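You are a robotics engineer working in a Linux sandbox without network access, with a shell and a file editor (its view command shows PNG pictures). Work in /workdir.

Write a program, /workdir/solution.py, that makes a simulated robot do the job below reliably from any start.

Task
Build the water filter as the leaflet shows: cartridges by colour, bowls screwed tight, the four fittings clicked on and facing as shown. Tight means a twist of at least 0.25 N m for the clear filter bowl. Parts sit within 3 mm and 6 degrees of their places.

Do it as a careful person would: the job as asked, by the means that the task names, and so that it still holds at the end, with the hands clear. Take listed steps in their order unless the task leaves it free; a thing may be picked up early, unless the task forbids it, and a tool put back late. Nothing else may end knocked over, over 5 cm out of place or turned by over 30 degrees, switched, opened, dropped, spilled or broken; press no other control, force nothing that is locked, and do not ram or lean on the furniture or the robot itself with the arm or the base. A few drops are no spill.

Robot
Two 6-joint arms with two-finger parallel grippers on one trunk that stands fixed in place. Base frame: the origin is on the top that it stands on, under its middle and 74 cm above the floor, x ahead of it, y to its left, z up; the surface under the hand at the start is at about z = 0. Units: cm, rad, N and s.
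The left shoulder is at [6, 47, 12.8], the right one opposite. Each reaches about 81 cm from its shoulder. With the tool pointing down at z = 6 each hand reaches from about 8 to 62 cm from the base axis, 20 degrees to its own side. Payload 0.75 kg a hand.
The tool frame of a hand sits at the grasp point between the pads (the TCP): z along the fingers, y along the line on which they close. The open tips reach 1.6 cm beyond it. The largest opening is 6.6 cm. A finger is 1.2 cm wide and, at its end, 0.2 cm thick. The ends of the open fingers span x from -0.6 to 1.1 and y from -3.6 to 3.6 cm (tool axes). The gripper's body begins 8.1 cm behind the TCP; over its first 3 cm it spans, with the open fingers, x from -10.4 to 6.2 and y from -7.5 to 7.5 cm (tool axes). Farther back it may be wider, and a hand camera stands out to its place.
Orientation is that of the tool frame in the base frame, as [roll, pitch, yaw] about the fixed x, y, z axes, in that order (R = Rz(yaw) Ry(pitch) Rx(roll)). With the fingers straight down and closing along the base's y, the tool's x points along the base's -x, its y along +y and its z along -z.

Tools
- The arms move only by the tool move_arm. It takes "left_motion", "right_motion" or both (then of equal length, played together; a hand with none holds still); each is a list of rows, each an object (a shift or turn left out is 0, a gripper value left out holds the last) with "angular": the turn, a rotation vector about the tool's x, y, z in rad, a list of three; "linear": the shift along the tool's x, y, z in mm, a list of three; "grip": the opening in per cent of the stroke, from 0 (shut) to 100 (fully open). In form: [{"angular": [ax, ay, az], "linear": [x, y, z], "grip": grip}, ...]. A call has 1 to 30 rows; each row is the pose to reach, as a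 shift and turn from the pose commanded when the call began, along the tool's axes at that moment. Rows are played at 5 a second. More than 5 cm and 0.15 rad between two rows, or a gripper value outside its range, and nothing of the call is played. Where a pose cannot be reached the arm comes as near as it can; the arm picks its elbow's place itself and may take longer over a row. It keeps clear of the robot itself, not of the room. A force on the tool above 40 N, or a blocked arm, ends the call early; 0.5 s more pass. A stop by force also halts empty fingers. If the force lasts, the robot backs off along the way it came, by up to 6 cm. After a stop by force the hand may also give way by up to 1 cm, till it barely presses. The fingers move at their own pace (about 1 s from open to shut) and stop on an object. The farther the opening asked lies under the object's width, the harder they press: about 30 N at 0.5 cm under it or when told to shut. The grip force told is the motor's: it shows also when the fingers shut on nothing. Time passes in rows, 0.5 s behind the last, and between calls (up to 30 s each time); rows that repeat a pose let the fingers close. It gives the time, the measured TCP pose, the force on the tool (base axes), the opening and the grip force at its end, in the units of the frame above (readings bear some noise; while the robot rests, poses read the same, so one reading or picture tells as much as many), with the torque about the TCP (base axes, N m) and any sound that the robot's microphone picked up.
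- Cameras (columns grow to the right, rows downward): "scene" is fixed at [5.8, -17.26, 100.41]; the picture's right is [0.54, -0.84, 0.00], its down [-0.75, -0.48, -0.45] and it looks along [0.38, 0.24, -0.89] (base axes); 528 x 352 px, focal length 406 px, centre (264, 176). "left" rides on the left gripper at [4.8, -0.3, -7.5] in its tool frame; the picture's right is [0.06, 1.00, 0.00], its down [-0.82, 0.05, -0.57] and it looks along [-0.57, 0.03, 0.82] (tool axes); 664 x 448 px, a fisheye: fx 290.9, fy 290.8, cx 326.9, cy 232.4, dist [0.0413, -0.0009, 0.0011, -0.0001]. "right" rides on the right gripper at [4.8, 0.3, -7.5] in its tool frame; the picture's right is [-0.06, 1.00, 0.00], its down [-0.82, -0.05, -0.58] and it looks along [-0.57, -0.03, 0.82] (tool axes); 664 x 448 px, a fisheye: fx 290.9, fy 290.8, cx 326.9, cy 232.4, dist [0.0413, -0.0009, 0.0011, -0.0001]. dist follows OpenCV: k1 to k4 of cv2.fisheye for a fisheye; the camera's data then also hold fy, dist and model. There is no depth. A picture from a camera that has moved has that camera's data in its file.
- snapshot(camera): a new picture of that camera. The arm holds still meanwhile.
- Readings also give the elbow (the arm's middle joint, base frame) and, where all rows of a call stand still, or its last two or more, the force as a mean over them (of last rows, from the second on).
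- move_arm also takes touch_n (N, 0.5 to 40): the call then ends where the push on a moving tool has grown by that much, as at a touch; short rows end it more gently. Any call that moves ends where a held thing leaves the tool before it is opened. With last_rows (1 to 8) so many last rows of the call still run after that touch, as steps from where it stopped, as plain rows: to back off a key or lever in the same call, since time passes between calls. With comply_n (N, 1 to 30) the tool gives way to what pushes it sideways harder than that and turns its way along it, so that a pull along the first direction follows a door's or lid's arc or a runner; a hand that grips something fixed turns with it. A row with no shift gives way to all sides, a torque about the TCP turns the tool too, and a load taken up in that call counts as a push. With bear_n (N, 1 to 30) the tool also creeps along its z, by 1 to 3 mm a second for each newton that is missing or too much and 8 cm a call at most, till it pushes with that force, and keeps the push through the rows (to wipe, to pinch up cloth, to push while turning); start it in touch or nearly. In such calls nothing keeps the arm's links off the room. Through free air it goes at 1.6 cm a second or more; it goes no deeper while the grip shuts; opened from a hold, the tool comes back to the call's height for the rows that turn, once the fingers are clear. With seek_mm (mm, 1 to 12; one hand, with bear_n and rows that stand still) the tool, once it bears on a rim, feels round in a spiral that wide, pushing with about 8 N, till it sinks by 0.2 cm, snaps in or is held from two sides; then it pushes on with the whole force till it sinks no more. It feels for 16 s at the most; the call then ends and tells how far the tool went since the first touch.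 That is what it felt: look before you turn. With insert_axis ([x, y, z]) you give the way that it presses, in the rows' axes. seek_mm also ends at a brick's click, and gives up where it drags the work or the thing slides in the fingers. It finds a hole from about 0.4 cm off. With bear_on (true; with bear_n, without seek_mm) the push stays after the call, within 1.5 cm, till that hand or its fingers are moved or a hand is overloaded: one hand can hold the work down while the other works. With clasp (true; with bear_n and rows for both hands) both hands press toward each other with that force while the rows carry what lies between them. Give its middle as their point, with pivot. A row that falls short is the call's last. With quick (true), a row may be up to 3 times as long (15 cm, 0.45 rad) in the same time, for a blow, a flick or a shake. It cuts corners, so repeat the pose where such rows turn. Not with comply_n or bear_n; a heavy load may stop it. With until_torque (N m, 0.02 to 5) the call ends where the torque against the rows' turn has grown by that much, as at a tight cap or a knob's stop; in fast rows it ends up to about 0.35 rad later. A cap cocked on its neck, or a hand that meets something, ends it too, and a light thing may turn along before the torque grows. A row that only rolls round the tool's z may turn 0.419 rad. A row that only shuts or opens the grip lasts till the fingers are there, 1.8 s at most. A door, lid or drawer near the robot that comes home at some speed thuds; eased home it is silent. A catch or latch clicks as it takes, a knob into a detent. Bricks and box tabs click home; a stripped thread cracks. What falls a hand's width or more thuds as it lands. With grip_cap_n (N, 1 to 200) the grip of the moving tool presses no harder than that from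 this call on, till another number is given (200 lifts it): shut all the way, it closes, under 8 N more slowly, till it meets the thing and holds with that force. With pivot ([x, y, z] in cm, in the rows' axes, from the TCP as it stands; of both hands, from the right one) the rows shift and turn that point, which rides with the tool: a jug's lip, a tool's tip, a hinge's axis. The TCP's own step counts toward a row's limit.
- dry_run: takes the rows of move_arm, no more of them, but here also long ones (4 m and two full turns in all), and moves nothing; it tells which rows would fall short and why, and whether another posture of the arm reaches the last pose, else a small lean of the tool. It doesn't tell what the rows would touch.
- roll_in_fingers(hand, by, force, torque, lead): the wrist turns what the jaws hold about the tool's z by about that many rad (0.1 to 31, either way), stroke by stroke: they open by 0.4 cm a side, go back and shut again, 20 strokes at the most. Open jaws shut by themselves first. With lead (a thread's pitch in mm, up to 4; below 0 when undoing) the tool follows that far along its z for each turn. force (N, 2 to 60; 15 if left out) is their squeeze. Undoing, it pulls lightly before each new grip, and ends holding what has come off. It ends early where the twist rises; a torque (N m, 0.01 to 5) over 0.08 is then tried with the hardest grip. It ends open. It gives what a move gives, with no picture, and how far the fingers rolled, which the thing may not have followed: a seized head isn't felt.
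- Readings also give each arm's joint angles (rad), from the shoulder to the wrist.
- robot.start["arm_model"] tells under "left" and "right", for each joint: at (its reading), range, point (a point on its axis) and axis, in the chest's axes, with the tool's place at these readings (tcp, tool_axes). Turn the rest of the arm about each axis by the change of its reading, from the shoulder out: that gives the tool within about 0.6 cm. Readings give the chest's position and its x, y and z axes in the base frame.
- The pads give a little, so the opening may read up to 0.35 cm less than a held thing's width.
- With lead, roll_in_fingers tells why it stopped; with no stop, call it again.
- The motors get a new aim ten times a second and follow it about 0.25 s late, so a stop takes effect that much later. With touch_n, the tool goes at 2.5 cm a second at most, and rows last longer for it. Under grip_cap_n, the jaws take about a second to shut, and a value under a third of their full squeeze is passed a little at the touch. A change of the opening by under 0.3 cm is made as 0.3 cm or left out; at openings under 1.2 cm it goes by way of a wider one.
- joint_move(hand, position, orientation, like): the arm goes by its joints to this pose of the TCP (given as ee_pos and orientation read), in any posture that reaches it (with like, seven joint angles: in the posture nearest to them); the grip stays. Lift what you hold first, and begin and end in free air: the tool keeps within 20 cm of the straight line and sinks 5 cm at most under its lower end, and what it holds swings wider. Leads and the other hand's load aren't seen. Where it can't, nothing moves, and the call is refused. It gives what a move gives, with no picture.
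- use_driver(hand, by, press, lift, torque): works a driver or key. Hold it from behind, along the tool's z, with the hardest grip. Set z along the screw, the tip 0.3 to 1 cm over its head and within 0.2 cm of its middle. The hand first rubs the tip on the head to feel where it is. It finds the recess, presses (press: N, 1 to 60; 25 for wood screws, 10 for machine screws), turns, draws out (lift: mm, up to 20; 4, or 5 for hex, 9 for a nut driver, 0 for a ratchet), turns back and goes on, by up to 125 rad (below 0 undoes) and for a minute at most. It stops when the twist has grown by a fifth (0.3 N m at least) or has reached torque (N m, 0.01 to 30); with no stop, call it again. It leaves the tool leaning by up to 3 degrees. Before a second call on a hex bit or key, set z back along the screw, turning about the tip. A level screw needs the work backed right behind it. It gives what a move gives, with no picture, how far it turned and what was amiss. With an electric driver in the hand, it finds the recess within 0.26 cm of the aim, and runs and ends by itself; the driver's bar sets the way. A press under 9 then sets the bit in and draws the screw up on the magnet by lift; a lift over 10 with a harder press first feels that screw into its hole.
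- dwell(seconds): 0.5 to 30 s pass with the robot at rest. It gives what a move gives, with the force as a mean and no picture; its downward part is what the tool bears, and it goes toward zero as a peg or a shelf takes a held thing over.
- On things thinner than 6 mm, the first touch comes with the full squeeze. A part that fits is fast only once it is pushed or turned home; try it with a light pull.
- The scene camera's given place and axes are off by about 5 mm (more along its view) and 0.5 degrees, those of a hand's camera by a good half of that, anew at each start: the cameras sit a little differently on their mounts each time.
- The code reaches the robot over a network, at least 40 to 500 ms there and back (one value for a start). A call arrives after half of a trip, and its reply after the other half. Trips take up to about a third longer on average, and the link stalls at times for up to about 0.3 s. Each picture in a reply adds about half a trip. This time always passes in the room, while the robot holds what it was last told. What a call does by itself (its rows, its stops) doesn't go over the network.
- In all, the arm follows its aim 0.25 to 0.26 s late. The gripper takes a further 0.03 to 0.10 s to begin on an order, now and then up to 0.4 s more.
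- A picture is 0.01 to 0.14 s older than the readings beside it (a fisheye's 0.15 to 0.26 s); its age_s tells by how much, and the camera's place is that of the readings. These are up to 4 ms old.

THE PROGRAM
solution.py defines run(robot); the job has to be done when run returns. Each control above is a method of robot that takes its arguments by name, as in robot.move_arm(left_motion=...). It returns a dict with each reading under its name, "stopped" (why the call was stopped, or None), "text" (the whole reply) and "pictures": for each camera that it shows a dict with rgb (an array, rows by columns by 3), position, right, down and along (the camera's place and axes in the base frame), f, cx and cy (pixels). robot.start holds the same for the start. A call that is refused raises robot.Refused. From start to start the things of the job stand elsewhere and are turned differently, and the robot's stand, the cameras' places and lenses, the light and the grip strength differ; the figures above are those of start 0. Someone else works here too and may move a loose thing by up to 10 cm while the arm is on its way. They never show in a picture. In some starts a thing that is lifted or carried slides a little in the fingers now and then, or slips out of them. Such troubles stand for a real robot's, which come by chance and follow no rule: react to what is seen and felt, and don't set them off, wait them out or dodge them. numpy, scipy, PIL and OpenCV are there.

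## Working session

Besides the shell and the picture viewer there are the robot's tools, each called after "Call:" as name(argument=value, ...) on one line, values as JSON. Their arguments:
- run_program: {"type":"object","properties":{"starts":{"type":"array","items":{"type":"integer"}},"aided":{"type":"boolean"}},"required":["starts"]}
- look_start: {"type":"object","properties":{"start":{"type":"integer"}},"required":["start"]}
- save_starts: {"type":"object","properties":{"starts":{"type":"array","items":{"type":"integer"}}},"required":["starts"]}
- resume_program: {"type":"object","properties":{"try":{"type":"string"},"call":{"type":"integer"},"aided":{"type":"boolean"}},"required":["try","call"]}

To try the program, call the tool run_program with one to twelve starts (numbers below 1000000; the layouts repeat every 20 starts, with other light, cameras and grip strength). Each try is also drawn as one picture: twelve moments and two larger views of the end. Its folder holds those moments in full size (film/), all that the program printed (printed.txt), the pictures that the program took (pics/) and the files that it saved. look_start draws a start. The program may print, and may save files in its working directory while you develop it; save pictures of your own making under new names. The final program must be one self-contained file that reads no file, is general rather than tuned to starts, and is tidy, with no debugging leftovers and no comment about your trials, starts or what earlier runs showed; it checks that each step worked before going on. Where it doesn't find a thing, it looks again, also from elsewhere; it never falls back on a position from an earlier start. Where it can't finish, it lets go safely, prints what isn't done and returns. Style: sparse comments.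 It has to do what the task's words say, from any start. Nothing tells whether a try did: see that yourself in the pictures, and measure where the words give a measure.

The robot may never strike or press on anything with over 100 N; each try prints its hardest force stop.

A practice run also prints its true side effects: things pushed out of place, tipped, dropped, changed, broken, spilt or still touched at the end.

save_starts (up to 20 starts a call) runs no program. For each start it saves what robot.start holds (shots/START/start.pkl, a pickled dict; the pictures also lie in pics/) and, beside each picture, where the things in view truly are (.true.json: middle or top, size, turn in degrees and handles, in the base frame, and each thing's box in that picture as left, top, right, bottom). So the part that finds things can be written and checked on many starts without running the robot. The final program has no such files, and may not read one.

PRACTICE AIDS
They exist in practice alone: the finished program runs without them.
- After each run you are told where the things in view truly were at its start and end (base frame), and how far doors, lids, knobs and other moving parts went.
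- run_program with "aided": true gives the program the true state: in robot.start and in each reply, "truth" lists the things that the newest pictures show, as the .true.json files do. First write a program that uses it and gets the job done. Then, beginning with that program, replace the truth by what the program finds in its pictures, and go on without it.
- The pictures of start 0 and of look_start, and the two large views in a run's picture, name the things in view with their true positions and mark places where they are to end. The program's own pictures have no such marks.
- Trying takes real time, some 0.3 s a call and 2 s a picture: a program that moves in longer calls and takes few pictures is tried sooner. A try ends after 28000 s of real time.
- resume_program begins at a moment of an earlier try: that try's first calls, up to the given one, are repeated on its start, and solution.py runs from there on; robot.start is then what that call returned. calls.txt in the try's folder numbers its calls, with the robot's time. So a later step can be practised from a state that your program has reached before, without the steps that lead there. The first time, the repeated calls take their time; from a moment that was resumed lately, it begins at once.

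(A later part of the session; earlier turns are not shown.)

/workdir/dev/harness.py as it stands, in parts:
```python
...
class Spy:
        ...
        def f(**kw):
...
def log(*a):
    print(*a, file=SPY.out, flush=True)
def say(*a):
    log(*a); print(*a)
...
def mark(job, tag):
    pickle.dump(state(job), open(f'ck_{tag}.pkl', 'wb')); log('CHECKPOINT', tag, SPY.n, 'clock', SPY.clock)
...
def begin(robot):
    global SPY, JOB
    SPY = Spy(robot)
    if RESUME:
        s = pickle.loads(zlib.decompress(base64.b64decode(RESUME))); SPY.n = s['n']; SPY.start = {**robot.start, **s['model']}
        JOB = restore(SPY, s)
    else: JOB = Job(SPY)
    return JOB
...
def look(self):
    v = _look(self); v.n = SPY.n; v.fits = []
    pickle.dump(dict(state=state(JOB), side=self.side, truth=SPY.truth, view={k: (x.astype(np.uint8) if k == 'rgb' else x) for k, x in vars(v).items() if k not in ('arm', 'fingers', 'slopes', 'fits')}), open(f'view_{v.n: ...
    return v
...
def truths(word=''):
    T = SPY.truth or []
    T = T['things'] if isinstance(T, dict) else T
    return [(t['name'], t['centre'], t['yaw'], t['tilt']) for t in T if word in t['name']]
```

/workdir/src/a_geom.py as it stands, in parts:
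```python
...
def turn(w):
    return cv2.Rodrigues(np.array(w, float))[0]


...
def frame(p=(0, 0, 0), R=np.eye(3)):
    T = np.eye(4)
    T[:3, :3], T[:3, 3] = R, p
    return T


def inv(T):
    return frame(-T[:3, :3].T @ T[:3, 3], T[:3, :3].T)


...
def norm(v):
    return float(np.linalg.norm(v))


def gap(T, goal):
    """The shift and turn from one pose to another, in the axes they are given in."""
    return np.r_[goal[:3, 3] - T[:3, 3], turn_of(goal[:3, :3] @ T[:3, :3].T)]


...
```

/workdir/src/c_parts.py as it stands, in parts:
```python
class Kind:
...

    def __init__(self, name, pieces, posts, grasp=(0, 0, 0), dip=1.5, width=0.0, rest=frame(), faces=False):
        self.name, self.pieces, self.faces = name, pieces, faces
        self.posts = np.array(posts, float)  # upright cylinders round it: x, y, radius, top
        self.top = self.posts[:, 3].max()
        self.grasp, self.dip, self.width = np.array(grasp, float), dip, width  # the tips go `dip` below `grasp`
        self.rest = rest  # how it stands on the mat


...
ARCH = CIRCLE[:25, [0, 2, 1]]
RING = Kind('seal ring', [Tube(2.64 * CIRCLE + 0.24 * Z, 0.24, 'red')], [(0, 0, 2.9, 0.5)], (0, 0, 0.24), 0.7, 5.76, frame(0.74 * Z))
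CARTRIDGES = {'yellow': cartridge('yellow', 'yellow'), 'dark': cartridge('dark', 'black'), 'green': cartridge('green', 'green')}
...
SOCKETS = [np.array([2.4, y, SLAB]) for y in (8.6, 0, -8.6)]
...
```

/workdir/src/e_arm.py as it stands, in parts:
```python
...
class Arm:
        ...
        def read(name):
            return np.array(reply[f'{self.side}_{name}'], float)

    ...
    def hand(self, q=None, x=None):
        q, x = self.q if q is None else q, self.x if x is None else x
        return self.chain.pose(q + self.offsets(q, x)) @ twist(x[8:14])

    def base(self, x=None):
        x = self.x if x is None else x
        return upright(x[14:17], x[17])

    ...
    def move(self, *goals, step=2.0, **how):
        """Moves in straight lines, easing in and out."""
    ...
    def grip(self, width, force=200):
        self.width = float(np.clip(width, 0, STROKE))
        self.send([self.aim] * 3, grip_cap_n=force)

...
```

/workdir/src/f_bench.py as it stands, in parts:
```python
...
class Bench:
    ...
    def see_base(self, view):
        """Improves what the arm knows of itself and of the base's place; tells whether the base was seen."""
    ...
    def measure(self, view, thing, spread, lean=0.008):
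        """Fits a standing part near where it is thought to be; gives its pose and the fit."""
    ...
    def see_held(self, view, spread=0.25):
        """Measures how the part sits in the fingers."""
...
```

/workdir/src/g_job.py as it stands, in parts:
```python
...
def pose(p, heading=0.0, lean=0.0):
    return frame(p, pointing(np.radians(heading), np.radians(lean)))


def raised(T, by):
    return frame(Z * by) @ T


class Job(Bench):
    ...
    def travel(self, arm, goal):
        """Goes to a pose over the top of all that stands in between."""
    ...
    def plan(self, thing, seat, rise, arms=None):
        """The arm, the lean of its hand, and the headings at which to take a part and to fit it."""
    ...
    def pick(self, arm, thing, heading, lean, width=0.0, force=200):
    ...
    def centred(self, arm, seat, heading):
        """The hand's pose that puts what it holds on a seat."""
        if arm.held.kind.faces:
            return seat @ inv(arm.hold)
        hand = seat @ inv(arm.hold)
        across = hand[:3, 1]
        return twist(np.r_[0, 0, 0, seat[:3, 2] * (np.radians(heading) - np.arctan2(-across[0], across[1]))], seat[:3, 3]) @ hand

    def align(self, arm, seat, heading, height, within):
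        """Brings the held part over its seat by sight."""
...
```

```bash
cd /workdir; cat src/f_bench.py src/g_job.py; cat dev/harness.py dev/x1.py dev/x2.py dev/show.py dev/build.py
```

```text
KIT = {RING: 3, PLUG: 3, CARTRIDGES['yellow']: 1, CARTRIDGES['green']: 1, LEVER: 1, BOWL: 3,
       CARTRIDGES['dark']: 1, GAUGE: 1, ELBOW: 1, SPOUT: 1}


class Thing:
    """A part: loose at `pose` in the robot's frame, or fitted at `seat` in the base's."""

    def __init__(self, kind, pose):
        self.kind, self.pose, self.seat = kind, pose, None

    def at(self, arm):
        return self.pose if self.seat is None else arm.base() @ self.seat


class Bench:
    """Keeps track of what stands where."""

    def __init__(self, robot):
        self.robot, self.things = robot, []
        self.left, self.right = self.arms = [Arm(robot, side) for side in ('left', 'right')]

    def standing(self, arm, skip=None):
        """The base and the parts that aren't in the hand, with their poses."""
        parts = [(t.kind, t.at(arm)) for t in self.things if t is not skip and t is not arm.held]
        return parts if skip is BASE else [(BASE, arm.base()), *parts]

    def scene(self, view, skip=None, camera=None):
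        """All that a hand's picture shows but one thing, in the camera's frame."""
        arm = view.arm
        back = inv(arm.camera(view) if camera is None else camera)
        scene = [(view.fingers, inv(arm.mount))] + [(kind.pieces, back @ T) for kind, T in self.standing(arm, skip)]
        if arm.held and arm.held is not skip:
            scene.append((arm.held.kind.pieces, inv(arm.mount) @ arm.hold))
        return scene

    def see_base(self, view):
        """Improves what the arm knows of itself and of the base's place; tells whether the base was seen."""
        arm = view.arm
        arm.doubt = arm.doubt + np.diag(DRIFT ** 2)
        root = np.linalg.cholesky(arm.doubt)

        def place(z):
            x = arm.x + root @ z
            return inv(arm.camera(view, x)) @ arm.base(x)

        fit = Fit(view, BASE.pieces, place, len(root), lambda T: self.scene(view, BASE, arm.base() @ inv(T)))
        seen = fit.share > 0.5 and fit.count > 40
        if seen:
            arm.x, arm.doubt = arm.x + root @ fit.x, root @ fit.cov @ root.T
        return seen

    def measure(self, view, thing, spread, lean=0.008):
        """Fits a standing part near where it is thought to be; gives its pose and the fit."""
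        arm, kind = view.arm, thing.kind
        pose, back, others = thing.at(arm), inv(arm.camera(view)), self.scene(view, thing)
        lean = max(lean, 0.03) if kind is SPOUT else lean
        spreads = np.array([spread, spread, min(spread, 0.2), lean, lean, 0.25 * spread * kind.faces])

        def posed(x):
            return twist(x * spreads, pose[:3, 3]) @ pose

        fit = Fit(view, kind.pieces, lambda x: back @ posed(x), 6, lambda T: others)
        return posed(fit.x), fit

    def see(self, view, thing, spread):
        pose, fit = self.measure(view, thing, spread)
        seen = fit.share > 0.55 and fit.count > 25
        if seen:
            thing.pose = pose
        return seen

    def see_held(self, view, spread=0.25):
        """Measures how the part sits in the fingers."""
        arm = view.arm
        others = self.scene(view, arm.held)
        spreads = spread * np.array([1, 0.4, 1, 0.12, 0.3, 0.12])
        fit = Fit(view, arm.held.kind.pieces, lambda x: inv(arm.mount) @ twist(x * spreads) @ arm.hold, 6, lambda T: others)
        seen = fit.share > 0.4 and fit.count > 25
        if seen:
            arm.hold = arm.mount @ fit.place(fit.x)
        return seen

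    def missing(self, kind):
        return KIT[kind] - sum(t.kind is kind for t in self.things)

    def room(self, arm, points, skip=None):
        """How far each point is from the things that stand about."""
        posts = np.vstack([np.c_[carry(T, np.c_[k.posts[:, :2], k.posts[:, 3]]), k.posts[:, 2]]
                           for k, T in self.standing(arm, skip)])
        beside = np.linalg.norm(points[:, None, :2] - posts[:, :2], axis=2) - posts[:, 3]
        above = points[:, None, 2] - posts[:, 2]
        return np.where((beside > 0) & (above > 0), np.hypot(beside, above), np.maximum(beside, above)).min(1)

    def search(self, view, turns=(0.0,)):
        """Looks all over a picture for the parts that haven't been found."""
        arm = view.arm
        camera, base, others = arm.camera(view), arm.base(), self.scene(view)
        grid = np.array([[x, y, 0] for x in np.arange(-22.5, 35, 5) for y in np.arange(-35, 36, 5)])
        grid = grid[np.linalg.norm(grid, axis=1) < 33] + [*camera[:2, 3], base[2, 3]]
        for kind in KIT:
            if not self.missing(kind):
                continue
            free = grid[self.room(arm, grid) > -1.5]
            cells = [upright(p, arm.x[17] + a) @ kind.rest for p in free for a in (turns if kind.faces else (0.0,))]
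            for score, pose in scan(view, camera, kind.pieces, cells, 5.0, others[:1])[:6]:
                if score < 0.3 or not self.missing(kind) or self.room(arm, pose[None, :3, 3])[0] < 1.2:
                    continue
                thing = Thing(kind, pose)
                thing.pose, fit = self.measure(view, thing, 0.5)
                if fit.share > 0.66 and fit.count > 25:
                    self.things.append(thing)
HIGH = 17.5


def pose(p, heading=0.0, lean=0.0):
    return frame(p, pointing(np.radians(heading), np.radians(lean)))


def raised(T, by):
    return frame(Z * by) @ T


class Job(Bench):

    def park(self, arm):
        self.travel(arm, pose((24, 36 * arm.sign, 25), -20 * arm.sign))

    def lowest(self, arm, hand):
        """The lowest point of the hand and its load."""
        low = hand[2, 3] - 1.7
        if arm.held:
            low = min(low, (hand @ arm.hold)[2, 3] - 0.3)
        return low

    def within_reach(self, arm, hand):
        """The pose, drawn toward the shoulder as far as it has to be."""
        for _ in range(30):
            if arm.reaches(hand, 0.5):
                break
            to = unit((arm.chain.shoulder - hand[:3, 3] + 20 * hand[:3, 2]) * [1, 1, 0])
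            hand = frame(to if norm(hand[:2, 3] - arm.chain.shoulder[:2]) > 35 else -to) @ hand
        return hand

    def travel(self, arm, goal):
        """Goes to a pose over the top of all that stands in between."""
        start = arm.hand()
        way = gap(start, goal)
        line = start[:3, 3] + np.linspace(0, 1, 20)[:, None] * way[:3]
        tops = [T[2, 3] + kind.top for kind, T in self.standing(arm)
                if np.linalg.norm(line[:, :2] - T[:2, 3], axis=1).min() < (18 if kind is BASE else 11)]
        clear = max(tops, default=MAT) + 2.0 if self.things else HIGH - 1.7
        up, down = (raised(T, max(0, clear - self.lowest(arm, T))) for T in (start, goal))
        if up[2, 3] > start[2, 3] + 0.5:
            arm.move(self.within_reach(arm, up))
        arm.regain()
        stops = [self.within_reach(arm, down)] if down[2, 3] > goal[2, 3] + 0.1 else []
        if not arm.move(*stops, goal):
            raise Trouble(f'the {arm.side} arm was stopped on its way: {arm.reply["stopped"]}')

    def visit(self, arm, x, y, z, heading, lean):
        """Takes a picture from a pose that is given for the left hand, relative to the base."""
        self.travel(arm, self.within_reach(arm, arm.base() @ pose((x, y * arm.sign, z), heading * arm.sign, lean)))
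        return arm.look()

    def find_base(self):
        view = View(self.robot.snapshot(camera='scene')['pictures']['scene'])
        cells = [upright((x, y, MAT), yaw) for x in range(15, 66, 10) for y in range(-30, 31, 10) for yaw in np.linspace(-0.6, 0.6, 13)]
        for _, guess in scan(view, view.read, BASE.pieces, cells, 10, [])[:4]:
            for arm in self.arms:
                arm.x[14:] = *guess[:3, 3], turn_of(guess[:3, :3])[2]
            view = self.visit(self.left, -1, 8, 18, 0, 0)
            self.left.find_fingers(view)
            if self.see_base(view):
                return
        raise Trouble('the base was not found')

    def calibrate(self, arm):
        seen = 0
        for place in ((-1, 8, 18, 0, 0), (2, 6, 17, -50, 5), (2, -2, 17, -55, 35), (-2, 8, 17, -95, 15), (-9, 4, 17, 20, 20)):
            view = self.visit(arm, *place)
            arm.find_fingers(view)
            seen += self.see_base(view)
        if seen < 3 or arm.mount_share < 0.75:
            raise Trouble(f'the {arm.side} camera could not be calibrated')

    def survey(self, arm):
        views = [self.visit(arm, *place) for place in ((-11, 4, 18, 0, 0), (-11, 24, 18, 0, 0), (1, 26, 18, 0, 0))]
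        for view in views:
            self.see_base(view)
        for view in views:
            self.search(view)

    def prepare(self):
        for arm in self.arms:
            self.park(arm)
        self.find_base()
        for arm in self.arms:
            self.calibrate(arm)
            self.survey(arm)
            self.park(arm)

    def grasp(self, kind, T, heading, lean):
        """The hand's pose on a part that stands at T."""
        R = pointing(np.radians(heading), np.radians(lean))
        depth = 1.55 - (kind.dip - 0.5 * np.sin(np.radians(lean))) / np.cos(np.radians(lean))
        depth = max(depth, 0.3)
        return frame(carry(T, kind.grasp) - R @ [0.25 + 0.13 * depth, 0, depth], R)

    def strain(self, arm, hand, rise, opening, skip):
        """How awkward it is to work at a pose and to lift from it."""
        wrist = hand[:3, 3] - 20 * hand[:3, 2] - arm.chain.shoulder
        far, near = max(norm(wrist), norm(wrist + Z * rise)), norm(wrist[:2])
        jaws = np.vstack([(points + Y * opening / 2) * [1, side, 1] for points, _ in FINGER for side in (1, -1)])
        points = carry(hand, np.vstack([jaws[jaws[:, 2] < 0], HOUSING]))
        behind = 15 - carry(inv(arm.base()), points)[:, 0].max()
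        room = min(self.room(arm, points, skip).min(), points[:, 2].min() - MAT, behind)
        if far > 59.8 or near < 14 or room < 0.2:
            return np.inf
        return max(0, far - 56.5) ** 2 / 2 + max(0, 24 - near) / 3 + 2 * max(0, 1.8 - room) ** 2

    def plan(self, thing, seat, rise, arms=None):
        """The arm, the lean of its hand, and the headings at which to take a part and to fit it."""
        kind, options = thing.kind, []
        opening = min(STROKE, kind.width + 1.6)
        for arm in arms or self.arms:
            goal, yaw = arm.base() @ seat, np.degrees(arm.x[17])
            for lean in range(0, 56, 5):
                def best(T, headings, rise, bent):
                    return min((self.strain(arm, self.grasp(kind, T, h, lean), rise, opening, thing) + abs(h - yaw) / bent, h)
                               for h in headings)

                if kind.faces:
                    take, put = best(thing.pose, [heading_of(thing.pose)], 4, 60), best(goal, [yaw], rise, 60)
                else:
                    take = best(thing.pose, yaw + np.arange(-50, 51, 10), 4, 30)
                    put = best(goal, yaw - arm.sign * np.arange(-10, 81, 5), rise, 60)
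                options.append((take[0] + put[0] + abs(lean - 5) / 10, len(options), arm, lean, take[1], put[1]))
        cost, _, *choice = min(options)
        if not np.isfinite(cost):
            raise Trouble(f'no hand can take the {kind.name} to its place')
        return choice

    def pick(self, arm, thing, heading, lean, width=0.0, force=200):
        kind = thing.kind

        def goal():
            return self.grasp(kind, thing.pose, heading_of(thing.pose) if kind.faces else heading, lean)

        over = min(kind.top - kind.grasp[2], 2.0) + kind.dip + 1.0
        arm.width = min(STROKE, kind.width + 1.8)
        self.travel(arm, raised(goal(), over))
        for height, spread in ((over, 0.8), (0.45, 0.25)):
            if height < over:
                arm.move(raised(goal(), height), step=0.8)
            view = arm.look()
            self.see_base(view)
            if not self.see(view, thing, spread):
                raise Trouble(f'the {kind.name} is not where it was')
            arm.settle(raised(goal(), height), 0.15, tries=3)
        arm.settle(goal(), 0.1, 1.0 * Z)
        arm.grip(width, force)
        arm.held, arm.hold = thing, inv(arm.hand()) @ thing.pose

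    def centred(self, arm, seat, heading):
        """The hand's pose that puts what it holds on a seat."""
        if arm.held.kind.faces:
            return seat @ inv(arm.hold)
        hand = seat @ inv(arm.hold)
        across = hand[:3, 1]
        return twist(np.r_[0, 0, 0, seat[:3, 2] * (np.radians(heading) - np.arctan2(-across[0], across[1]))], seat[:3, 3]) @ hand

    def align(self, arm, seat, heading, height, within):
        """Brings the held part over its seat by sight."""
        for _ in range(5):
            view = arm.look()
            self.see_base(view)
            if not self.see_held(view):
                raise Trouble(f'the {arm.held.kind.name} is not seen in the hand')
            goal = raised(self.centred(arm, arm.base() @ seat, heading), height)
            off = (goal @ arm.hold - arm.hand() @ arm.hold)[:3, 3]
            log('   off', off, gap(arm.hand(), goal)[3:] * 1e3)
            close = norm(off[:2]) < 0.25 and abs(off[2]) < 0.5
            if arm.settle(goal, within, arm.hold[:3, 3]) and close:
                return goal
        raise Trouble(f'the {arm.held.kind.name} would not line up')


def heading_of(T):
    return float(np.degrees(np.arctan2(T[1, 0], T[0, 0])))
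import pickle, time, base64, zlib, traceback
np.set_printoptions(precision=2, suppress=True, linewidth=200)
class Spy:
    def __init__(s, robot, n=0):
        s.r, s.start, s.Refused, s.n, s.truth, s.out = robot, robot.start, robot.Refused, n, None, open('log.txt', 'w')
        s.clock = 0; s.snaps = 0
    def __getattr__(s, name):
        def f(**kw):
            r = getattr(s.r, name)(**kw); s.n += 1
            s.clock = r.get('clock', s.clock)
            if r.get('truth'): s.truth = r['truth']
            opts = {k: v for k, v in kw.items() if 'motion' not in k and k not in ('like', 'position', 'orientation')}
            side = kw.get('hand') or ('left' if 'left_motion' in kw else 'right')
            if name == 'snapshot': s.snaps += 1; log('  #', s.n, 'snapshot', kw['camera'], s.snaps)
            else:
                extra = [l for l in r['text'].split('\n') if not l.startswith(('left_', 'right_', 'clock', 'chest', 'left joints', 'right joints'))]
                log('  #', s.n, name, len(kw.get(side + '_motion', [])), opts or '', r.get(side + '_ee_pos'), 'F', r.get(side + '_wrist_force'), 'T', r.get(side + '_torque'), 'o', r.get(side + '_opening'), r.get(side + '_gripper_force'), r['stopped'] or '', ' | '.join(extra))
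            return r
        return f
SPY = None
def log(*a):
    print(*a, file=SPY.out, flush=True)
def say(*a):
    log(*a); print(*a)
ALL = {k.name: k for k in KIT}
ARMF = ['q', 'aim', 'aim_known', 'bias', 'told_mount', 'mount', 'mount_share', 'x', 'doubt', 'width', 'hold', 'opening']
def state(job):
    return dict(n=SPY.n, model={k: SPY.start[k] for k in ('arm_model', 'chest position', 'chest axes')},
        things=[(t.kind.name, {k: v for k, v in vars(t).items() if k != 'kind'}) for t in job.things],
        arms=[({k: getattr(a, k) for k in ARMF}, job.things.index(a.held) if a.held else None) for a in job.arms])
def mark(job, tag):
    pickle.dump(state(job), open(f'ck_{tag}.pkl', 'wb')); log('CHECKPOINT', tag, SPY.n, 'clock', SPY.clock)
def restore(robot, s):
    job = Job.__new__(Job); job.robot = robot; job.things = []
    for name, d in s['things']:
        t = Thing(ALL[name], None); vars(t).update(d); job.things.append(t)
    job.arms = []
    for side, (d, h) in zip(('left', 'right'), s['arms']):
        a = Arm.__new__(Arm); vars(a).update(d); a.robot, a.side, a.sign = robot, side, 1 if side == 'left' else -1
        a.chain = Chain(s['model'], side); a.held = None if h is None else job.things[h]; job.arms.append(a)
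    job.left, job.right = job.arms
    return job
RESUME = None
JOB = None
def begin(robot):
    global SPY, JOB
    SPY = Spy(robot)
    if RESUME:
        s = pickle.loads(zlib.decompress(base64.b64decode(RESUME))); SPY.n = s['n']; SPY.start = {**robot.start, **s['model']}
        JOB = restore(SPY, s)
    else: JOB = Job(SPY)
    return JOB
_look = Arm.look
def look(self):
    v = _look(self); v.n = SPY.n; v.fits = []
    pickle.dump(dict(state=state(JOB), side=self.side, truth=SPY.truth, view={k: (x.astype(np.uint8) if k == 'rgb' else x) for k, x in vars(v).items() if k not in ('arm', 'fingers', 'slopes', 'fits')}), open(f'view_{v.n:04d}.pkl', 'wb'))
    return v
Arm.look = look
_fit = Fit.__init__
def fit_init(self, view, pieces, *a, **k):
    _fit(self, view, pieces, *a, **k)
    name = next((kind.name for kind in [BASE, *KIT] if kind.pieces is pieces), 'fingers')
    if SPY: log('      fit', getattr(view, 'n', 0), name, f'{self.share:.2f} {self.count:.0f}', f'|x|={norm(self.x):.1f}', self.x if len(self.x) == 6 else '')
    if SPY and hasattr(view, 'fits') and hasattr(self, 'good'):
        view.fits.append((name, self.edges.pixels(self.place(self.x)), self.good)); pickle.dump(view.fits, open(f'fits_{view.n:04d}.pkl', 'wb'))
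Fit.__init__ = fit_init
def truths(word=''):
    T = SPY.truth or []
    T = T['things'] if isinstance(T, dict) else T
    return [(t['name'], t['centre'], t['yaw'], t['tilt']) for t in T if word in t['name']]
def nearest(job,kind): return min((t for t in job.things if t.kind is kind and t.seat is None),key=lambda t:norm(t.pose[:2,3]-job.left.base()[:2,3]))
def run(robot):
    job = begin(robot)
    for k,w in ((2,5.55),(1,5.45),(0,5.65)):
        t=nearest(job,RING); seat=frame(SOCKETS[k])
        arm,lean,take,put=job.plan(t,seat,2.5,[job.left]); say('plan',lean,take,put)
        job.pick(arm,t,take,lean,w); say('opening',arm.opening)
        v=arm.look(); job.see_held(v)
        arm.move(raised(arm.hand(),2.5),step=0.8)
        v=arm.look(); job.see_held(v); say('hold',arm.hold[:3,3],arm.opening,truths('ring'))
        job.travel(arm,raised(job.centred(arm,arm.base()@seat,put),2.6))
        goal=job.align(arm,seat,put,2.0,0.06)
        for h in (1.4,1.0,0.6):
            goal=raised(job.centred(arm,arm.base()@seat,put),h); arm.move(goal,step=0.5,free=False); log('  err',gap(arm.hand(),goal)[:3])
        v=arm.look(); job.see_base(v); job.see_held(v); say('before release',(inv(arm.base()@seat)@arm.hand()@arm.hold)[:3,3])
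        arm.grip(STROKE); arm.held=None; t.seat=seat
        arm.move(raised(arm.hand(),3),step=0.8)
        v=arm.look(); job.see_base(v); p,f=job.measure(v,t,0.2,0.05); say('after',(inv(arm.base()@seat)@p)[:3,3],f.share,truths('ring'),truths('base'))
        mark(job,f'ring{k}')
def nearest(job,kind): return min((t for t in job.things if t.kind is kind and t.seat is None),key=lambda t:norm(t.pose[:2,3]-job.left.base()[:2,3]))
def run(robot):
    job = begin(robot); arm=job.left
    t=nearest(job,RING)
    job.pick(arm,t,0,10,0,2)
    arm.move(raised(arm.hand(),0.5),step=0.8)
    for w in (4.0,4.6,5.0,4.6,5.15,4.8,5.25,4.9,5.35,5.0,5.45,5.1,5.55):
        arm.grip(w); o=arm.opening; arm.send([arm.aim]*5); v=arm.look(); say(w,o,arm.opening,arm.reply['left_gripper_force'],arm.reply['stopped'],truths('ring')[-1][1:])
import sys; sys.path.insert(0,'/workdir/dev')
from vis import *
import os
exec(open('/workdir/dev/harness.py').read().split('_look = Arm.look')[0])
def rundir(r): return sorted(glob.glob(f'/workdir/runs/{int(r):03d}_*'))[0] if str(r).isdigit() else '/workdir/runs/'+r
def load(r,n):
    d=pickle.load(open(f'{rundir(r)}/view_{n:04d}.pkl','rb')); job=restore(None,d['state']); v=View.__new__(View); vars(v).update(d['view'])
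    v.rgb=v.rgb.astype(np.float32); v.slopes={}; v.arm=getattr(job,d['side']); v.fingers=fingers(v.arm.opening); v.truth=d['truth']
    return job,v
def numbers(r): return [int(f[-8:-4]) for f in sorted(glob.glob(f'{rundir(r)}/view_*.pkl'))]
def picture(r,n,scale=1.0,crop=None,dots=True,gamma=0.8):
    d=pickle.load(open(f'{rundir(r)}/view_{n:04d}.pkl','rb')); im=(255*(d['view']['rgb']/255)**gamma).astype(np.uint8)
    im=cv2.resize(im,None,fx=scale,fy=scale,interpolation=cv2.INTER_CUBIC if scale>1 else cv2.INTER_AREA); f=f'{rundir(r)}/fits_{n:04d}.pkl'
    if dots and os.path.exists(f):
        for name,uv,good in pickle.load(open(f,'rb')):
            for u,g in zip(uv,good): cv2.circle(im,tuple(np.round(((u+.5)*scale-.5)*8).astype(int)),6,(0,255,0) if g else (255,0,255),-1,cv2.LINE_AA,3)
    im=im[::-1,::-1]
    if crop: im=im[int(crop[1]*scale):int(crop[3]*scale),int(crop[0]*scale):int(crop[2]*scale)]
    im=np.ascontiguousarray(im); cv2.putText(im,str(n),(3,14),0,0.5,(255,255,0),1); return im
if __name__=='__main__':
    import argparse
    p=argparse.ArgumentParser(); p.add_argument('run'); p.add_argument('n',nargs='*',type=int); p.add_argument('-s',type=float,default=0.8); p.add_argument('-c',type=int,default=3); p.add_argument('--crop',type=int,nargs=4); p.add_argument('-p',action='store_true'); p.add_argument('-o',default='a')
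    a=p.parse_args(); N=numbers(a.run)
    ns=[n if n in N else min(N,key=lambda m:abs(m-n)) for n in a.n] or N
    mont([picture(a.run,n,a.s,a.crop,not a.p) for n in ns],f'/workdir/v/{a.o}.png',cols=min(a.c,len(ns)))
"""build.py [dev scripts] [checkpoint.pkl]: joins src/*.py (and dev scripts) into solution.py"""
import sys, glob, base64, zlib, pickle
parts=[open(f).read().strip('\n') for f in sorted(glob.glob('/workdir/src/*.py'))]
for f in sys.argv[1:]:
    if f.endswith('.pkl'):
        parts.append('RESUME = %r'%base64.b64encode(zlib.compress(open(f,'rb').read())).decode()); print('resume at call',pickle.load(open(f,'rb'))['n'])
    else: parts.append(open(f).read().strip('\n'))
open('/workdir/solution.py','w').write('\n\n\n'.join(parts)+'\n')
compile(open('/workdir/solution.py').read(),'solution.py','exec')
```

```bash
cd /workdir; cat runs/009_start0/log.txt | cut -c1-220 | head -70; python3 dev/show.py 9 -s 0.6 -c 4 -p; ls start0 start0/pics
```

```text
  # 42 move_arm 20  [26.89, 15.09, 5.0] F [0.2, -1.6, 4.6] T [0.27, 0.14, 0.09] o 6.6 0.1  
  # 43 snapshot left 1
      fit 43 base 0.86 40 |x|=0.6 
      fit 43 seal ring 1.00 277 |x|=0.3 [ 0.03 -0.04  0.1  -0.24  0.05  0.  ]
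  # 44 move_arm 4  [26.93, 15.11, 3.62] F [0.6, -1.0, 3.7] T [0.3, 0.18, 0.12] o 6.6 0.1  
  # 45 snapshot left 2
      fit 45 base 0.88 37 |x|=0.8 
      fit 45 seal ring 1.00 278 |x|=0.2 [ 0.03  0.09 -0.02  0.08 -0.21  0.  ]
  # 46 move_arm 2  [26.9, 15.11, 3.07] F [1.5, -0.4, 4.1] T [0.26, 0.17, 0.11] o 6.6 0.1  
  # 47 move_arm 3 {'grip_cap_n': 2} [26.87, 15.09, 2.94] F [0.4, -1.3, 2.7] T [0.23, 0.1, 0.04] o 3.22 1.7  
  # 48 move_arm 2  [26.92, 15.09, 3.4] F [-0.2, 0.0, -7.5] T [-0.28, -0.11, -0.03] o 2.94 2.8  
  # 49 move_arm 3 {'grip_cap_n': 200} [26.95, 15.03, 3.55] F [0.0, -3.3, -4.8] T [0.25, 0.06, 0.02] o 3.98 0.9  
  # 50 move_arm 5  [26.97, 15.0, 3.6] F [0.1, -1.2, -4.4] T [-0.07, -0.04, 0.0] o 3.98 0.8  
  # 51 snapshot left 3
4.0 3.98 3.98 0.8 None ([27.1, 15.6, 2.0], -88.0, 0)
  # 52 move_arm 3 {'grip_cap_n': 200} [26.98, 14.98, 3.66] F [0.2, 0.1, 0.5] T [-0.31, -0.04, -0.02] o 4.62 1.0  
  # 53 move_arm 5  [26.99, 14.95, 3.74] F [0.2, -1.0, 0.1] T [-0.28, -0.05, -0.02] o 4.62 0.8  
  # 54 snapshot left 4
4.6 4.62 4.62 0.8 None ([27.3, 15.5, 2.0], -83.0, 1)
  # 55 move_arm 3 {'grip_cap_n': 200} [27.02, 14.93, 3.79] F [1.5, -2.6, -3.8] T [-0.03, 0.09, 0.03] o 5.01 0.0  
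  # 56 move_arm 5  [27.03, 14.92, 3.83] F [1.8, -3.1, -3.2] T [0.0, 0.03, -0.01] o 5.01 0.0  
  # 57 snapshot left 5
5.0 5.01 5.01 0.0 None ([27.4, 15.2, 2.0], -79.0, 3)
  # 58 move_arm 3 {'grip_cap_n': 200} [27.04, 14.94, 3.87] F [2.5, -3.6, -2.7] T [0.13, 0.11, 0.06] o 4.6 0.1  
  # 59 move_arm 5  [27.04, 14.93, 3.89] F [1.6, -3.8, -2.1] T [0.07, 0.12, 0.04] o 4.6 0.0  
  # 60 snapshot left 6
4.6 4.6 4.6 0.0 None ([27.5, 15.0, 2.0], -78.0, 0)
  # 61 move_arm 3 {'grip_cap_n': 200} [27.04, 14.91, 3.92] F [2.3, -3.6, -0.6] T [0.25, 0.17, 0.07] o 5.11 0.0  
  # 62 move_arm 5  [27.05, 14.87, 3.93] F [2.8, -3.8, -1.4] T [0.25, 0.16, 0.05] o 5.11 0.1  
  # 63 snapshot left 7
5.15 5.11 5.11 0.1 None ([27.5, 15.0, 2.0], -78.0, 0)
  # 64 move_arm 3 {'grip_cap_n': 200} [27.04, 14.87, 3.96] F [-0.1, 1.9, -3.5] T [-0.28, -0.09, -0.05] o 4.81 0.0  
  # 65 move_arm 5  [27.06, 14.86, 3.99] F [-0.1, 1.1, -3.4] T [-0.24, -0.05, -0.03] o 4.81 0.1  
  # 66 snapshot left 8
4.8 4.81 4.81 0.1 None ([27.5, 15.0, 2.0], -78.0, 0)
  # 67 move_arm 3 {'grip_cap_n': 200} [27.07, 14.85, 4.02] F [0.8, -1.0, -1.8] T [-0.12, -0.01, 0.0] o 5.22 0.0  
  # 68 move_arm 5  [27.07, 14.84, 4.03] F [1.1, -1.3, -2.3] T [-0.07, -0.03, -0.01] o 5.22 0.0  
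  # 69 snapshot left 9
5.25 5.22 5.22 0.0 None ([27.5, 15.0, 2.0], -78.0, 0)
  # 70 move_arm 3 {'grip_cap_n': 200} [27.05, 14.83, 4.06] F [0.6, -1.7, -2.5] T [-0.11, -0.03, -0.01] o 4.9 0.0  
  # 71 move_arm 5  [27.06, 14.83, 4.08] F [0.2, -1.4, -1.8] T [-0.07, 0.01, -0.01] o 4.9 0.1  
  # 72 snapshot left 10
4.9 4.9 4.9 0.1 None ([27.5, 15.0, 2.0], -78.0, 0)
  # 73 move_arm 3 {'grip_cap_n': 200} [27.06, 14.82, 4.09] F [1.7, -2.0, -1.1] T [0.09, 0.06, 0.07] o 5.31 0.1  
  # 74 move_arm 5  [27.06, 14.82, 4.1] F [1.8, -2.2, -0.4] T [0.08, 0.08, 0.08] o 5.31 0.1  
  # 75 snapshot left 11
5.35 5.31 5.31 0.1 None ([27.5, 15.0, 2.0], -78.0, 0)
  # 76 move_arm 3 {'grip_cap_n': 200} [27.06, 14.82, 4.11] F [0.7, -1.9, -0.7] T [0.12, 0.13, 0.06] o 5.01 0.1  
  # 77 move_arm 5  [27.08, 14.82, 4.12] F [1.5, -2.1, -0.6] T [0.06, 0.08, 0.05] o 5.01 0.2  
  # 78 snapshot left 12
5.0 5.01 5.01 0.2 None ([27.5, 15.0, 2.0], -78.0, 0)
  # 79 move_arm 3 {'grip_cap_n': 200} [27.08, 14.82, 4.13] F [0.8, -2.1, -0.3] T [0.09, 0.03, 0.07] o 5.41 0.0  
  # 80 move_arm 5  [27.08, 14.82, 4.14] F [0.5, -1.3, -1.1] T [0.07, 0.11, 0.06] o 5.41 0.2  
  # 81 snapshot left 13
5.45 5.41 5.41 0.2 None ([27.5, 15.0, 2.0], -78.0, 0)
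  # 82 move_arm 3 {'grip_cap_n': 200} [27.08, 14.81, 4.14] F [1.3, -1.9, -0.3] T [0.12, 0.08, 0.02] o 5.11 0.1  
  # 83 move_arm 5  [27.08, 14.81, 4.15] F [1.6, -1.6, -1.8] T [0.08, 0.07, 0.01] o 5.11 0.1  
  # 84 snapshot left 14
5.1 5.11 5.11 0.1 None ([27.5, 15.0, 2.0], -78.0, 0)
  # 85 move_arm 3 {'grip_cap_n': 200} [27.09, 14.81, 4.16] F [0.5, -2.2, -1.3] T [0.09, 0.1, 0.05] o 5.52 0.1  
  # 86 move_arm 5  [27.09, 14.81, 4.17] F [1.5, -1.8, -0.7] T [0.07, 0.07, 0.05] o 5.52 0.0  
  # 87 snapshot left 15
5.55 5.52 5.52 0.0 None ([27.5, 15.0, 2.0], -78.0, 0)
start0:
pics

start0/pics:
000_left.json
000_left.png
000_right.json
000_right.png
000_scene.json
000_scene.png
```

View /workdir/v/a.png

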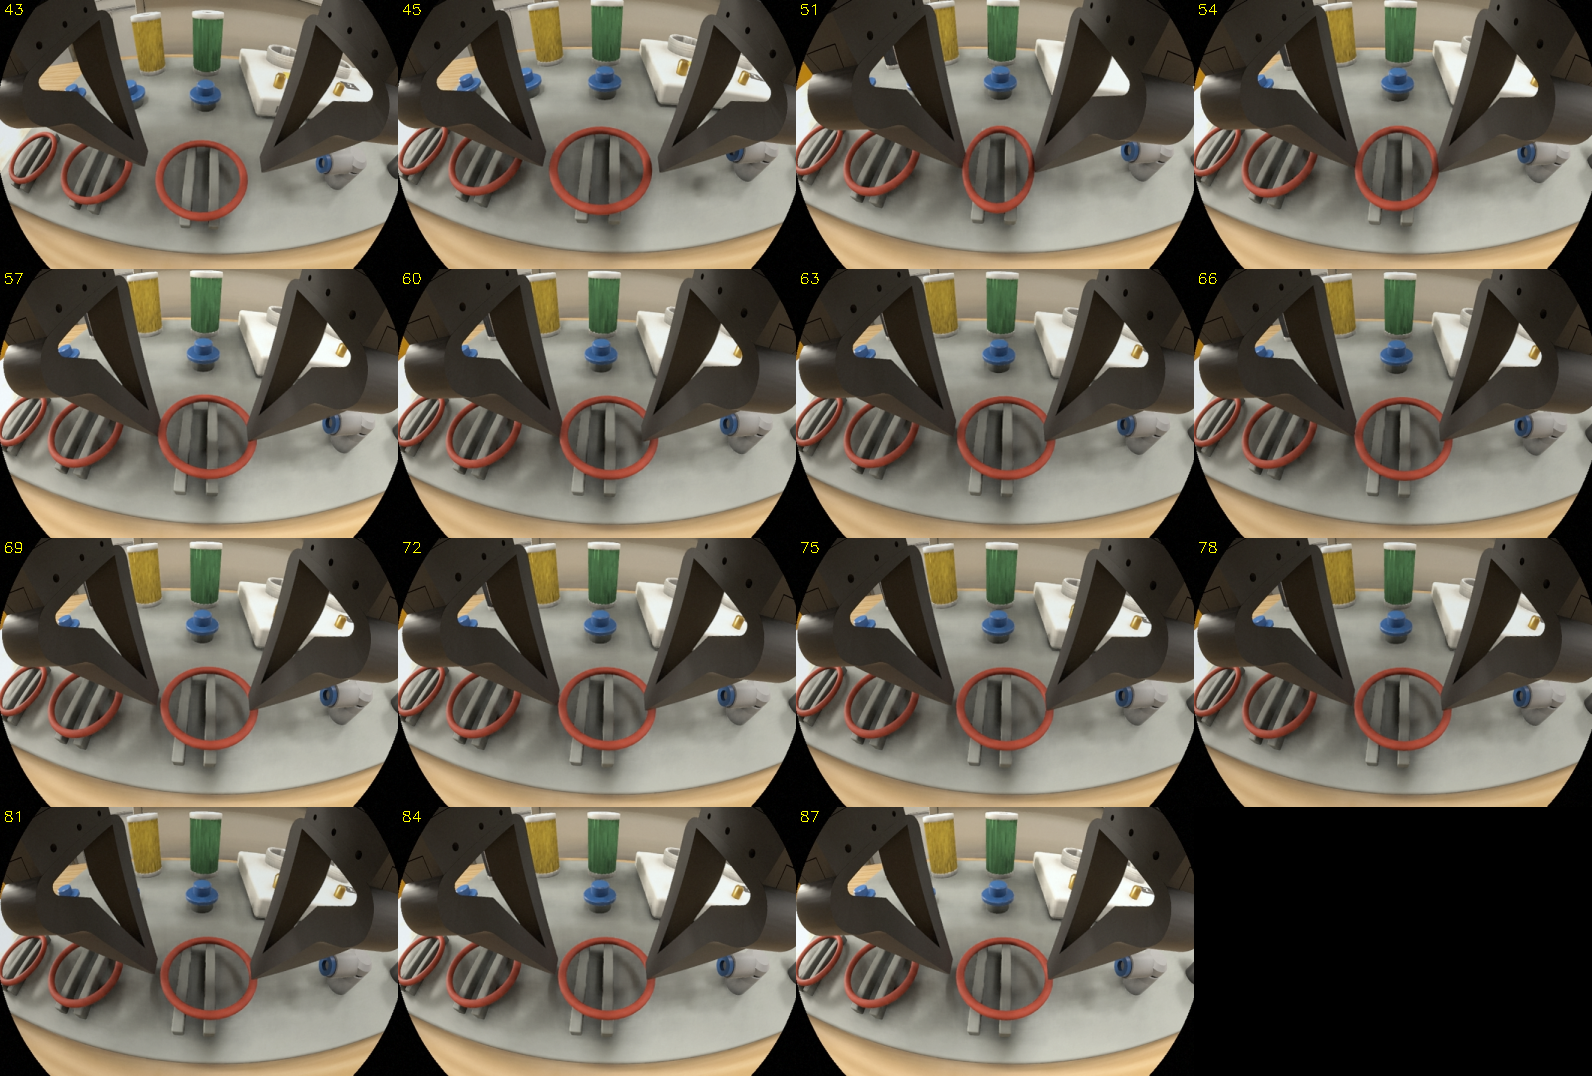

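View /workdir/start0/pics/000_scene.png

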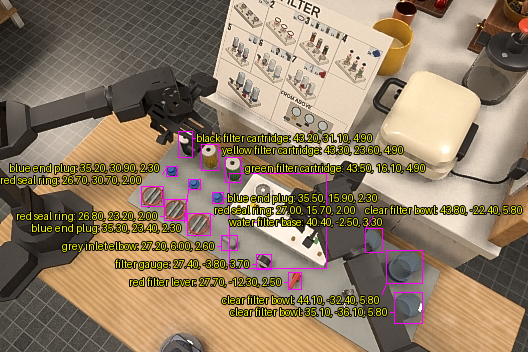

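```bash
cd /workdir; python3 - <<'E'
import re
p='src/c_parts.py'; s=open(p).read()
s=s.replace("width=0.0, rest=frame(), faces=False):\n        self.name, self.pieces, self.faces = name, pieces, faces",
"width=0.0, rest=frame(), faces=False, wall=0.0):\n        self.name, self.pieces, self.faces = name, pieces, faces\n        self.wall = wall  # how far to the side of its middle it is taken")
s=s.replace("(0, 0, 0.24), 0.7, 5.76, frame(0.74 * Z))","(0, 0, 0.24), 0.6, 0.48, frame(0.74 * Z), wall=2.64)")
open(p,'w').write(s)
p='src/g_job.py'; s=open(p).read()
s=s.replace("R @ [0.25 + 0.13 * depth, 0, depth], R)","R @ [0.25 + 0.13 * depth, -kind.wall, depth], R)")
open(p,'w').write(s)
E
cat > dev/x1.py <<'E'
def nearest(job,kind): return min((t for t in job.things if t.kind is kind and t.seat is None),key=lambda t:norm(t.pose[:2,3]-job.left.base()[:2,3]))
def run(robot):
    job = begin(robot)
    for k in (2,1,0):
        t=nearest(job,RING); seat=frame(SOCKETS[k])
        arm,lean,take,put=job.plan(t,seat,2.5,[job.left]); say('plan',lean,take,put)
        job.pick(arm,t,take,lean,0,10); say('opening',arm.opening)
        v=arm.look(); job.see_held(v)
        arm.move(raised(arm.hand(),2.5),step=0.8)
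        v=arm.look(); job.see_held(v); say('hold',arm.hold[:3,3],arm.opening,truths('ring'))
        h=np.radians(put)-arm.x[17]; ahead=np.array([np.cos(h),np.sin(h),0]); side=np.cross(Z,ahead)
        tilted=frame(SOCKETS[k]+1.36*Z,turn(ahead*0.2))
        job.travel(arm,raised(job.centred(arm,arm.base()@tilted,put),1.6))
        goal=job.align(arm,frame(-0.25*side)@tilted,put,0.9,0.08)
        for off,h in ((-0.2,0.35),(0.08,0)):
            goal=raised(job.centred(arm,arm.base()@frame(off*side)@tilted,put),h); arm.move(goal,step=0.4,free=False); log('  err',gap(arm.hand(),goal)[:3])
        v=arm.look(); job.see_base(v); job.see_held(v); say('before release',(inv(arm.base()@tilted)@arm.hand()@arm.hold)[:3,3])
        arm.grip(1.6); arm.held=None; t.seat=seat
        v=arm.look()
        arm.move(raised(arm.hand(),3),step=0.8)
        v=arm.look(); job.see_base(v); p,f=job.measure(v,t,0.2,0.05); say('after',(inv(arm.base()@seat)@p)[:3,3],f.share,truths('ring'),truths('base'))
        mark(job,f'ring{k}')
E
python3 dev/build.py dev/harness.py dev/x1.py /tmp/ck6.pkl
```

```text
resume at call 41
```

Call:
resume_program(try="006_start0", call=41, aided=true)

```text
start 0: the program crashed; ended at 205 s after 68 calls; force stops 0; side effects: none; picture: runs/010_start0/film.png
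truly, at the start (base frame, cm): water filter base middle [40.4, -2.5, 3.3], turned -89.0 degrees; red seal ring middle [26.7, 30.7, 2.0], turned -89.0 degrees; yellow filter cartridge middle [43.3, 23.6, 4.9], turned -89.0 degrees; blue end plug middle [35.2, 30.9, 2.3], turned -89.0 degrees; red seal ring middle [26.8, 23.2, 2.0], turned -89.0 degrees; black filter cartridge middle [43.2, 31.1, 4.9], turned -89.0 degrees; blue end plug middle [35.3, 23.4, 2.3], turned -89.0 degrees; red seal ring middle [27.0, 15.7, 2.0], turned -89.0 degrees; green filter cartridge middle [43.5, 16.1, 4.9], turned -89.0 degrees; blue end plug middle [35.5, 15.9, 2.3], turned -89.0 degrees; clear filter bowl middle [43.8, -22.4, 5.8], turned -89.0 degrees; clear filter bowl middle [44.1, -32.4, 5.8], turned -89.0 degrees; clear filter bowl middle [35.1, -36.1, 5.8], turned -89.0 degrees; grey inlet elbow middle [27.2, 6.0, 2.6], turned -89.0 degrees; filter gauge middle [27.4, -3.8, 3.7], turned -89.0 degrees; red filter lever middle [27.7, -12.3, 2.5], turned -89.0 degrees
truly, at the end (base frame, cm): water filter base middle [40.4, -2.5, 3.3], turned -89.0 degrees; yellow filter cartridge middle [43.3, 23.6, 4.9], turned -89.0 degrees; blue end plug middle [35.2, 30.9, 2.3], turned -89.0 degrees; red seal ring middle [42.8, -2.4, 4.6], turned -104.0 degrees; black filter cartridge middle [43.2, 31.1, 4.9], turned -89.0 degrees; blue end plug middle [35.3, 23.4, 2.3], turned -89.0 degrees; red seal ring middle [43.0, -11.0, 4.5], turned -151.0 degrees; green filter cartridge middle [43.5, 16.1, 4.9], turned -89.0 degrees; blue end plug middle [35.5, 15.9, 2.3], turned -89.0 degrees; clear filter bowl middle [43.8, -22.4, 5.8], turned -89.0 degrees; clear filter bowl middle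 [44.1, -32.4, 5.8], turned -89.0 degrees; clear filter bowl middle [35.1, -36.1, 5.8], turned -89.0 degrees; grey inlet elbow middle [27.2, 6.0, 2.6], turned -89.0 degrees; filter gauge middle [27.4, -3.8, 3.7], turned -89.0 degrees; red filter lever middle [27.7, -12.3, 2.5], turned -89.0 degrees; filter spout middle [28.9, -24.2, 6.4], turned -89.0 degrees
plan 40 0.9361861570901334 -54.063813842909866
opening 0.48
hold [ 0.44 -2.59  1.02] 0.48 [('red seal ring', [26.7, 30.7, 2.0], -89.0, 0), ('red seal ring', [26.8, 23.2, 2.0], -89.0, 0), ('red seal ring', [26.8, 15.7, 4.4], -93.0, 6)]
before release [-0.22 -0.21  0.31]
after [-0.06 -0.43  0.13] 0.45535714285714285 [('red seal ring', [26.7, 30.7, 2.0], -89.0, 0), ('red seal ring', [26.8, 23.2, 2.0], -89.0, 0), ('red seal ring', [43.0, -11.0, 4.5], -151.0, 16)] [('water filter base', [40.4, -2.5, 3.3], -89.0, 0)]
plan 15 0.9380966605595472 -14.061903339440454
opening 0.46
hold [ 0.46 -2.6   1.06] 0.46 [('red seal ring', [26.7, 30.7, 2.0], -89.0, 0), ('red seal ring', [27.0, 23.2, 4.5], -88.0, 2), ('red seal ring', [43.0, -11.0, 4.5], -151.0, 16)]
before release [0.13 0.14 0.17]
Traceback (most recent call last):
  File "solution.py", line 1044, in run
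    arm.move(raised(arm.hand(),3),step=0.8)
    ~~~~~~~~^^^^^^^^^^^^^^^^^^^^^^^^^^^^^^^
  File "solution.py", line 617, in move
    return self.follow(hands[1:], **how)
           ~~~~~~~~~~~^^^^^^^^^^^^^^^^^^
  File "solution.py", line 599, in follow
    raise Trouble(f'the {self.side} arm cannot reach {hand[:3, 3].round()}')
<run_path>.Trouble: the left arm cannot reach [43. -0. 10.]
```

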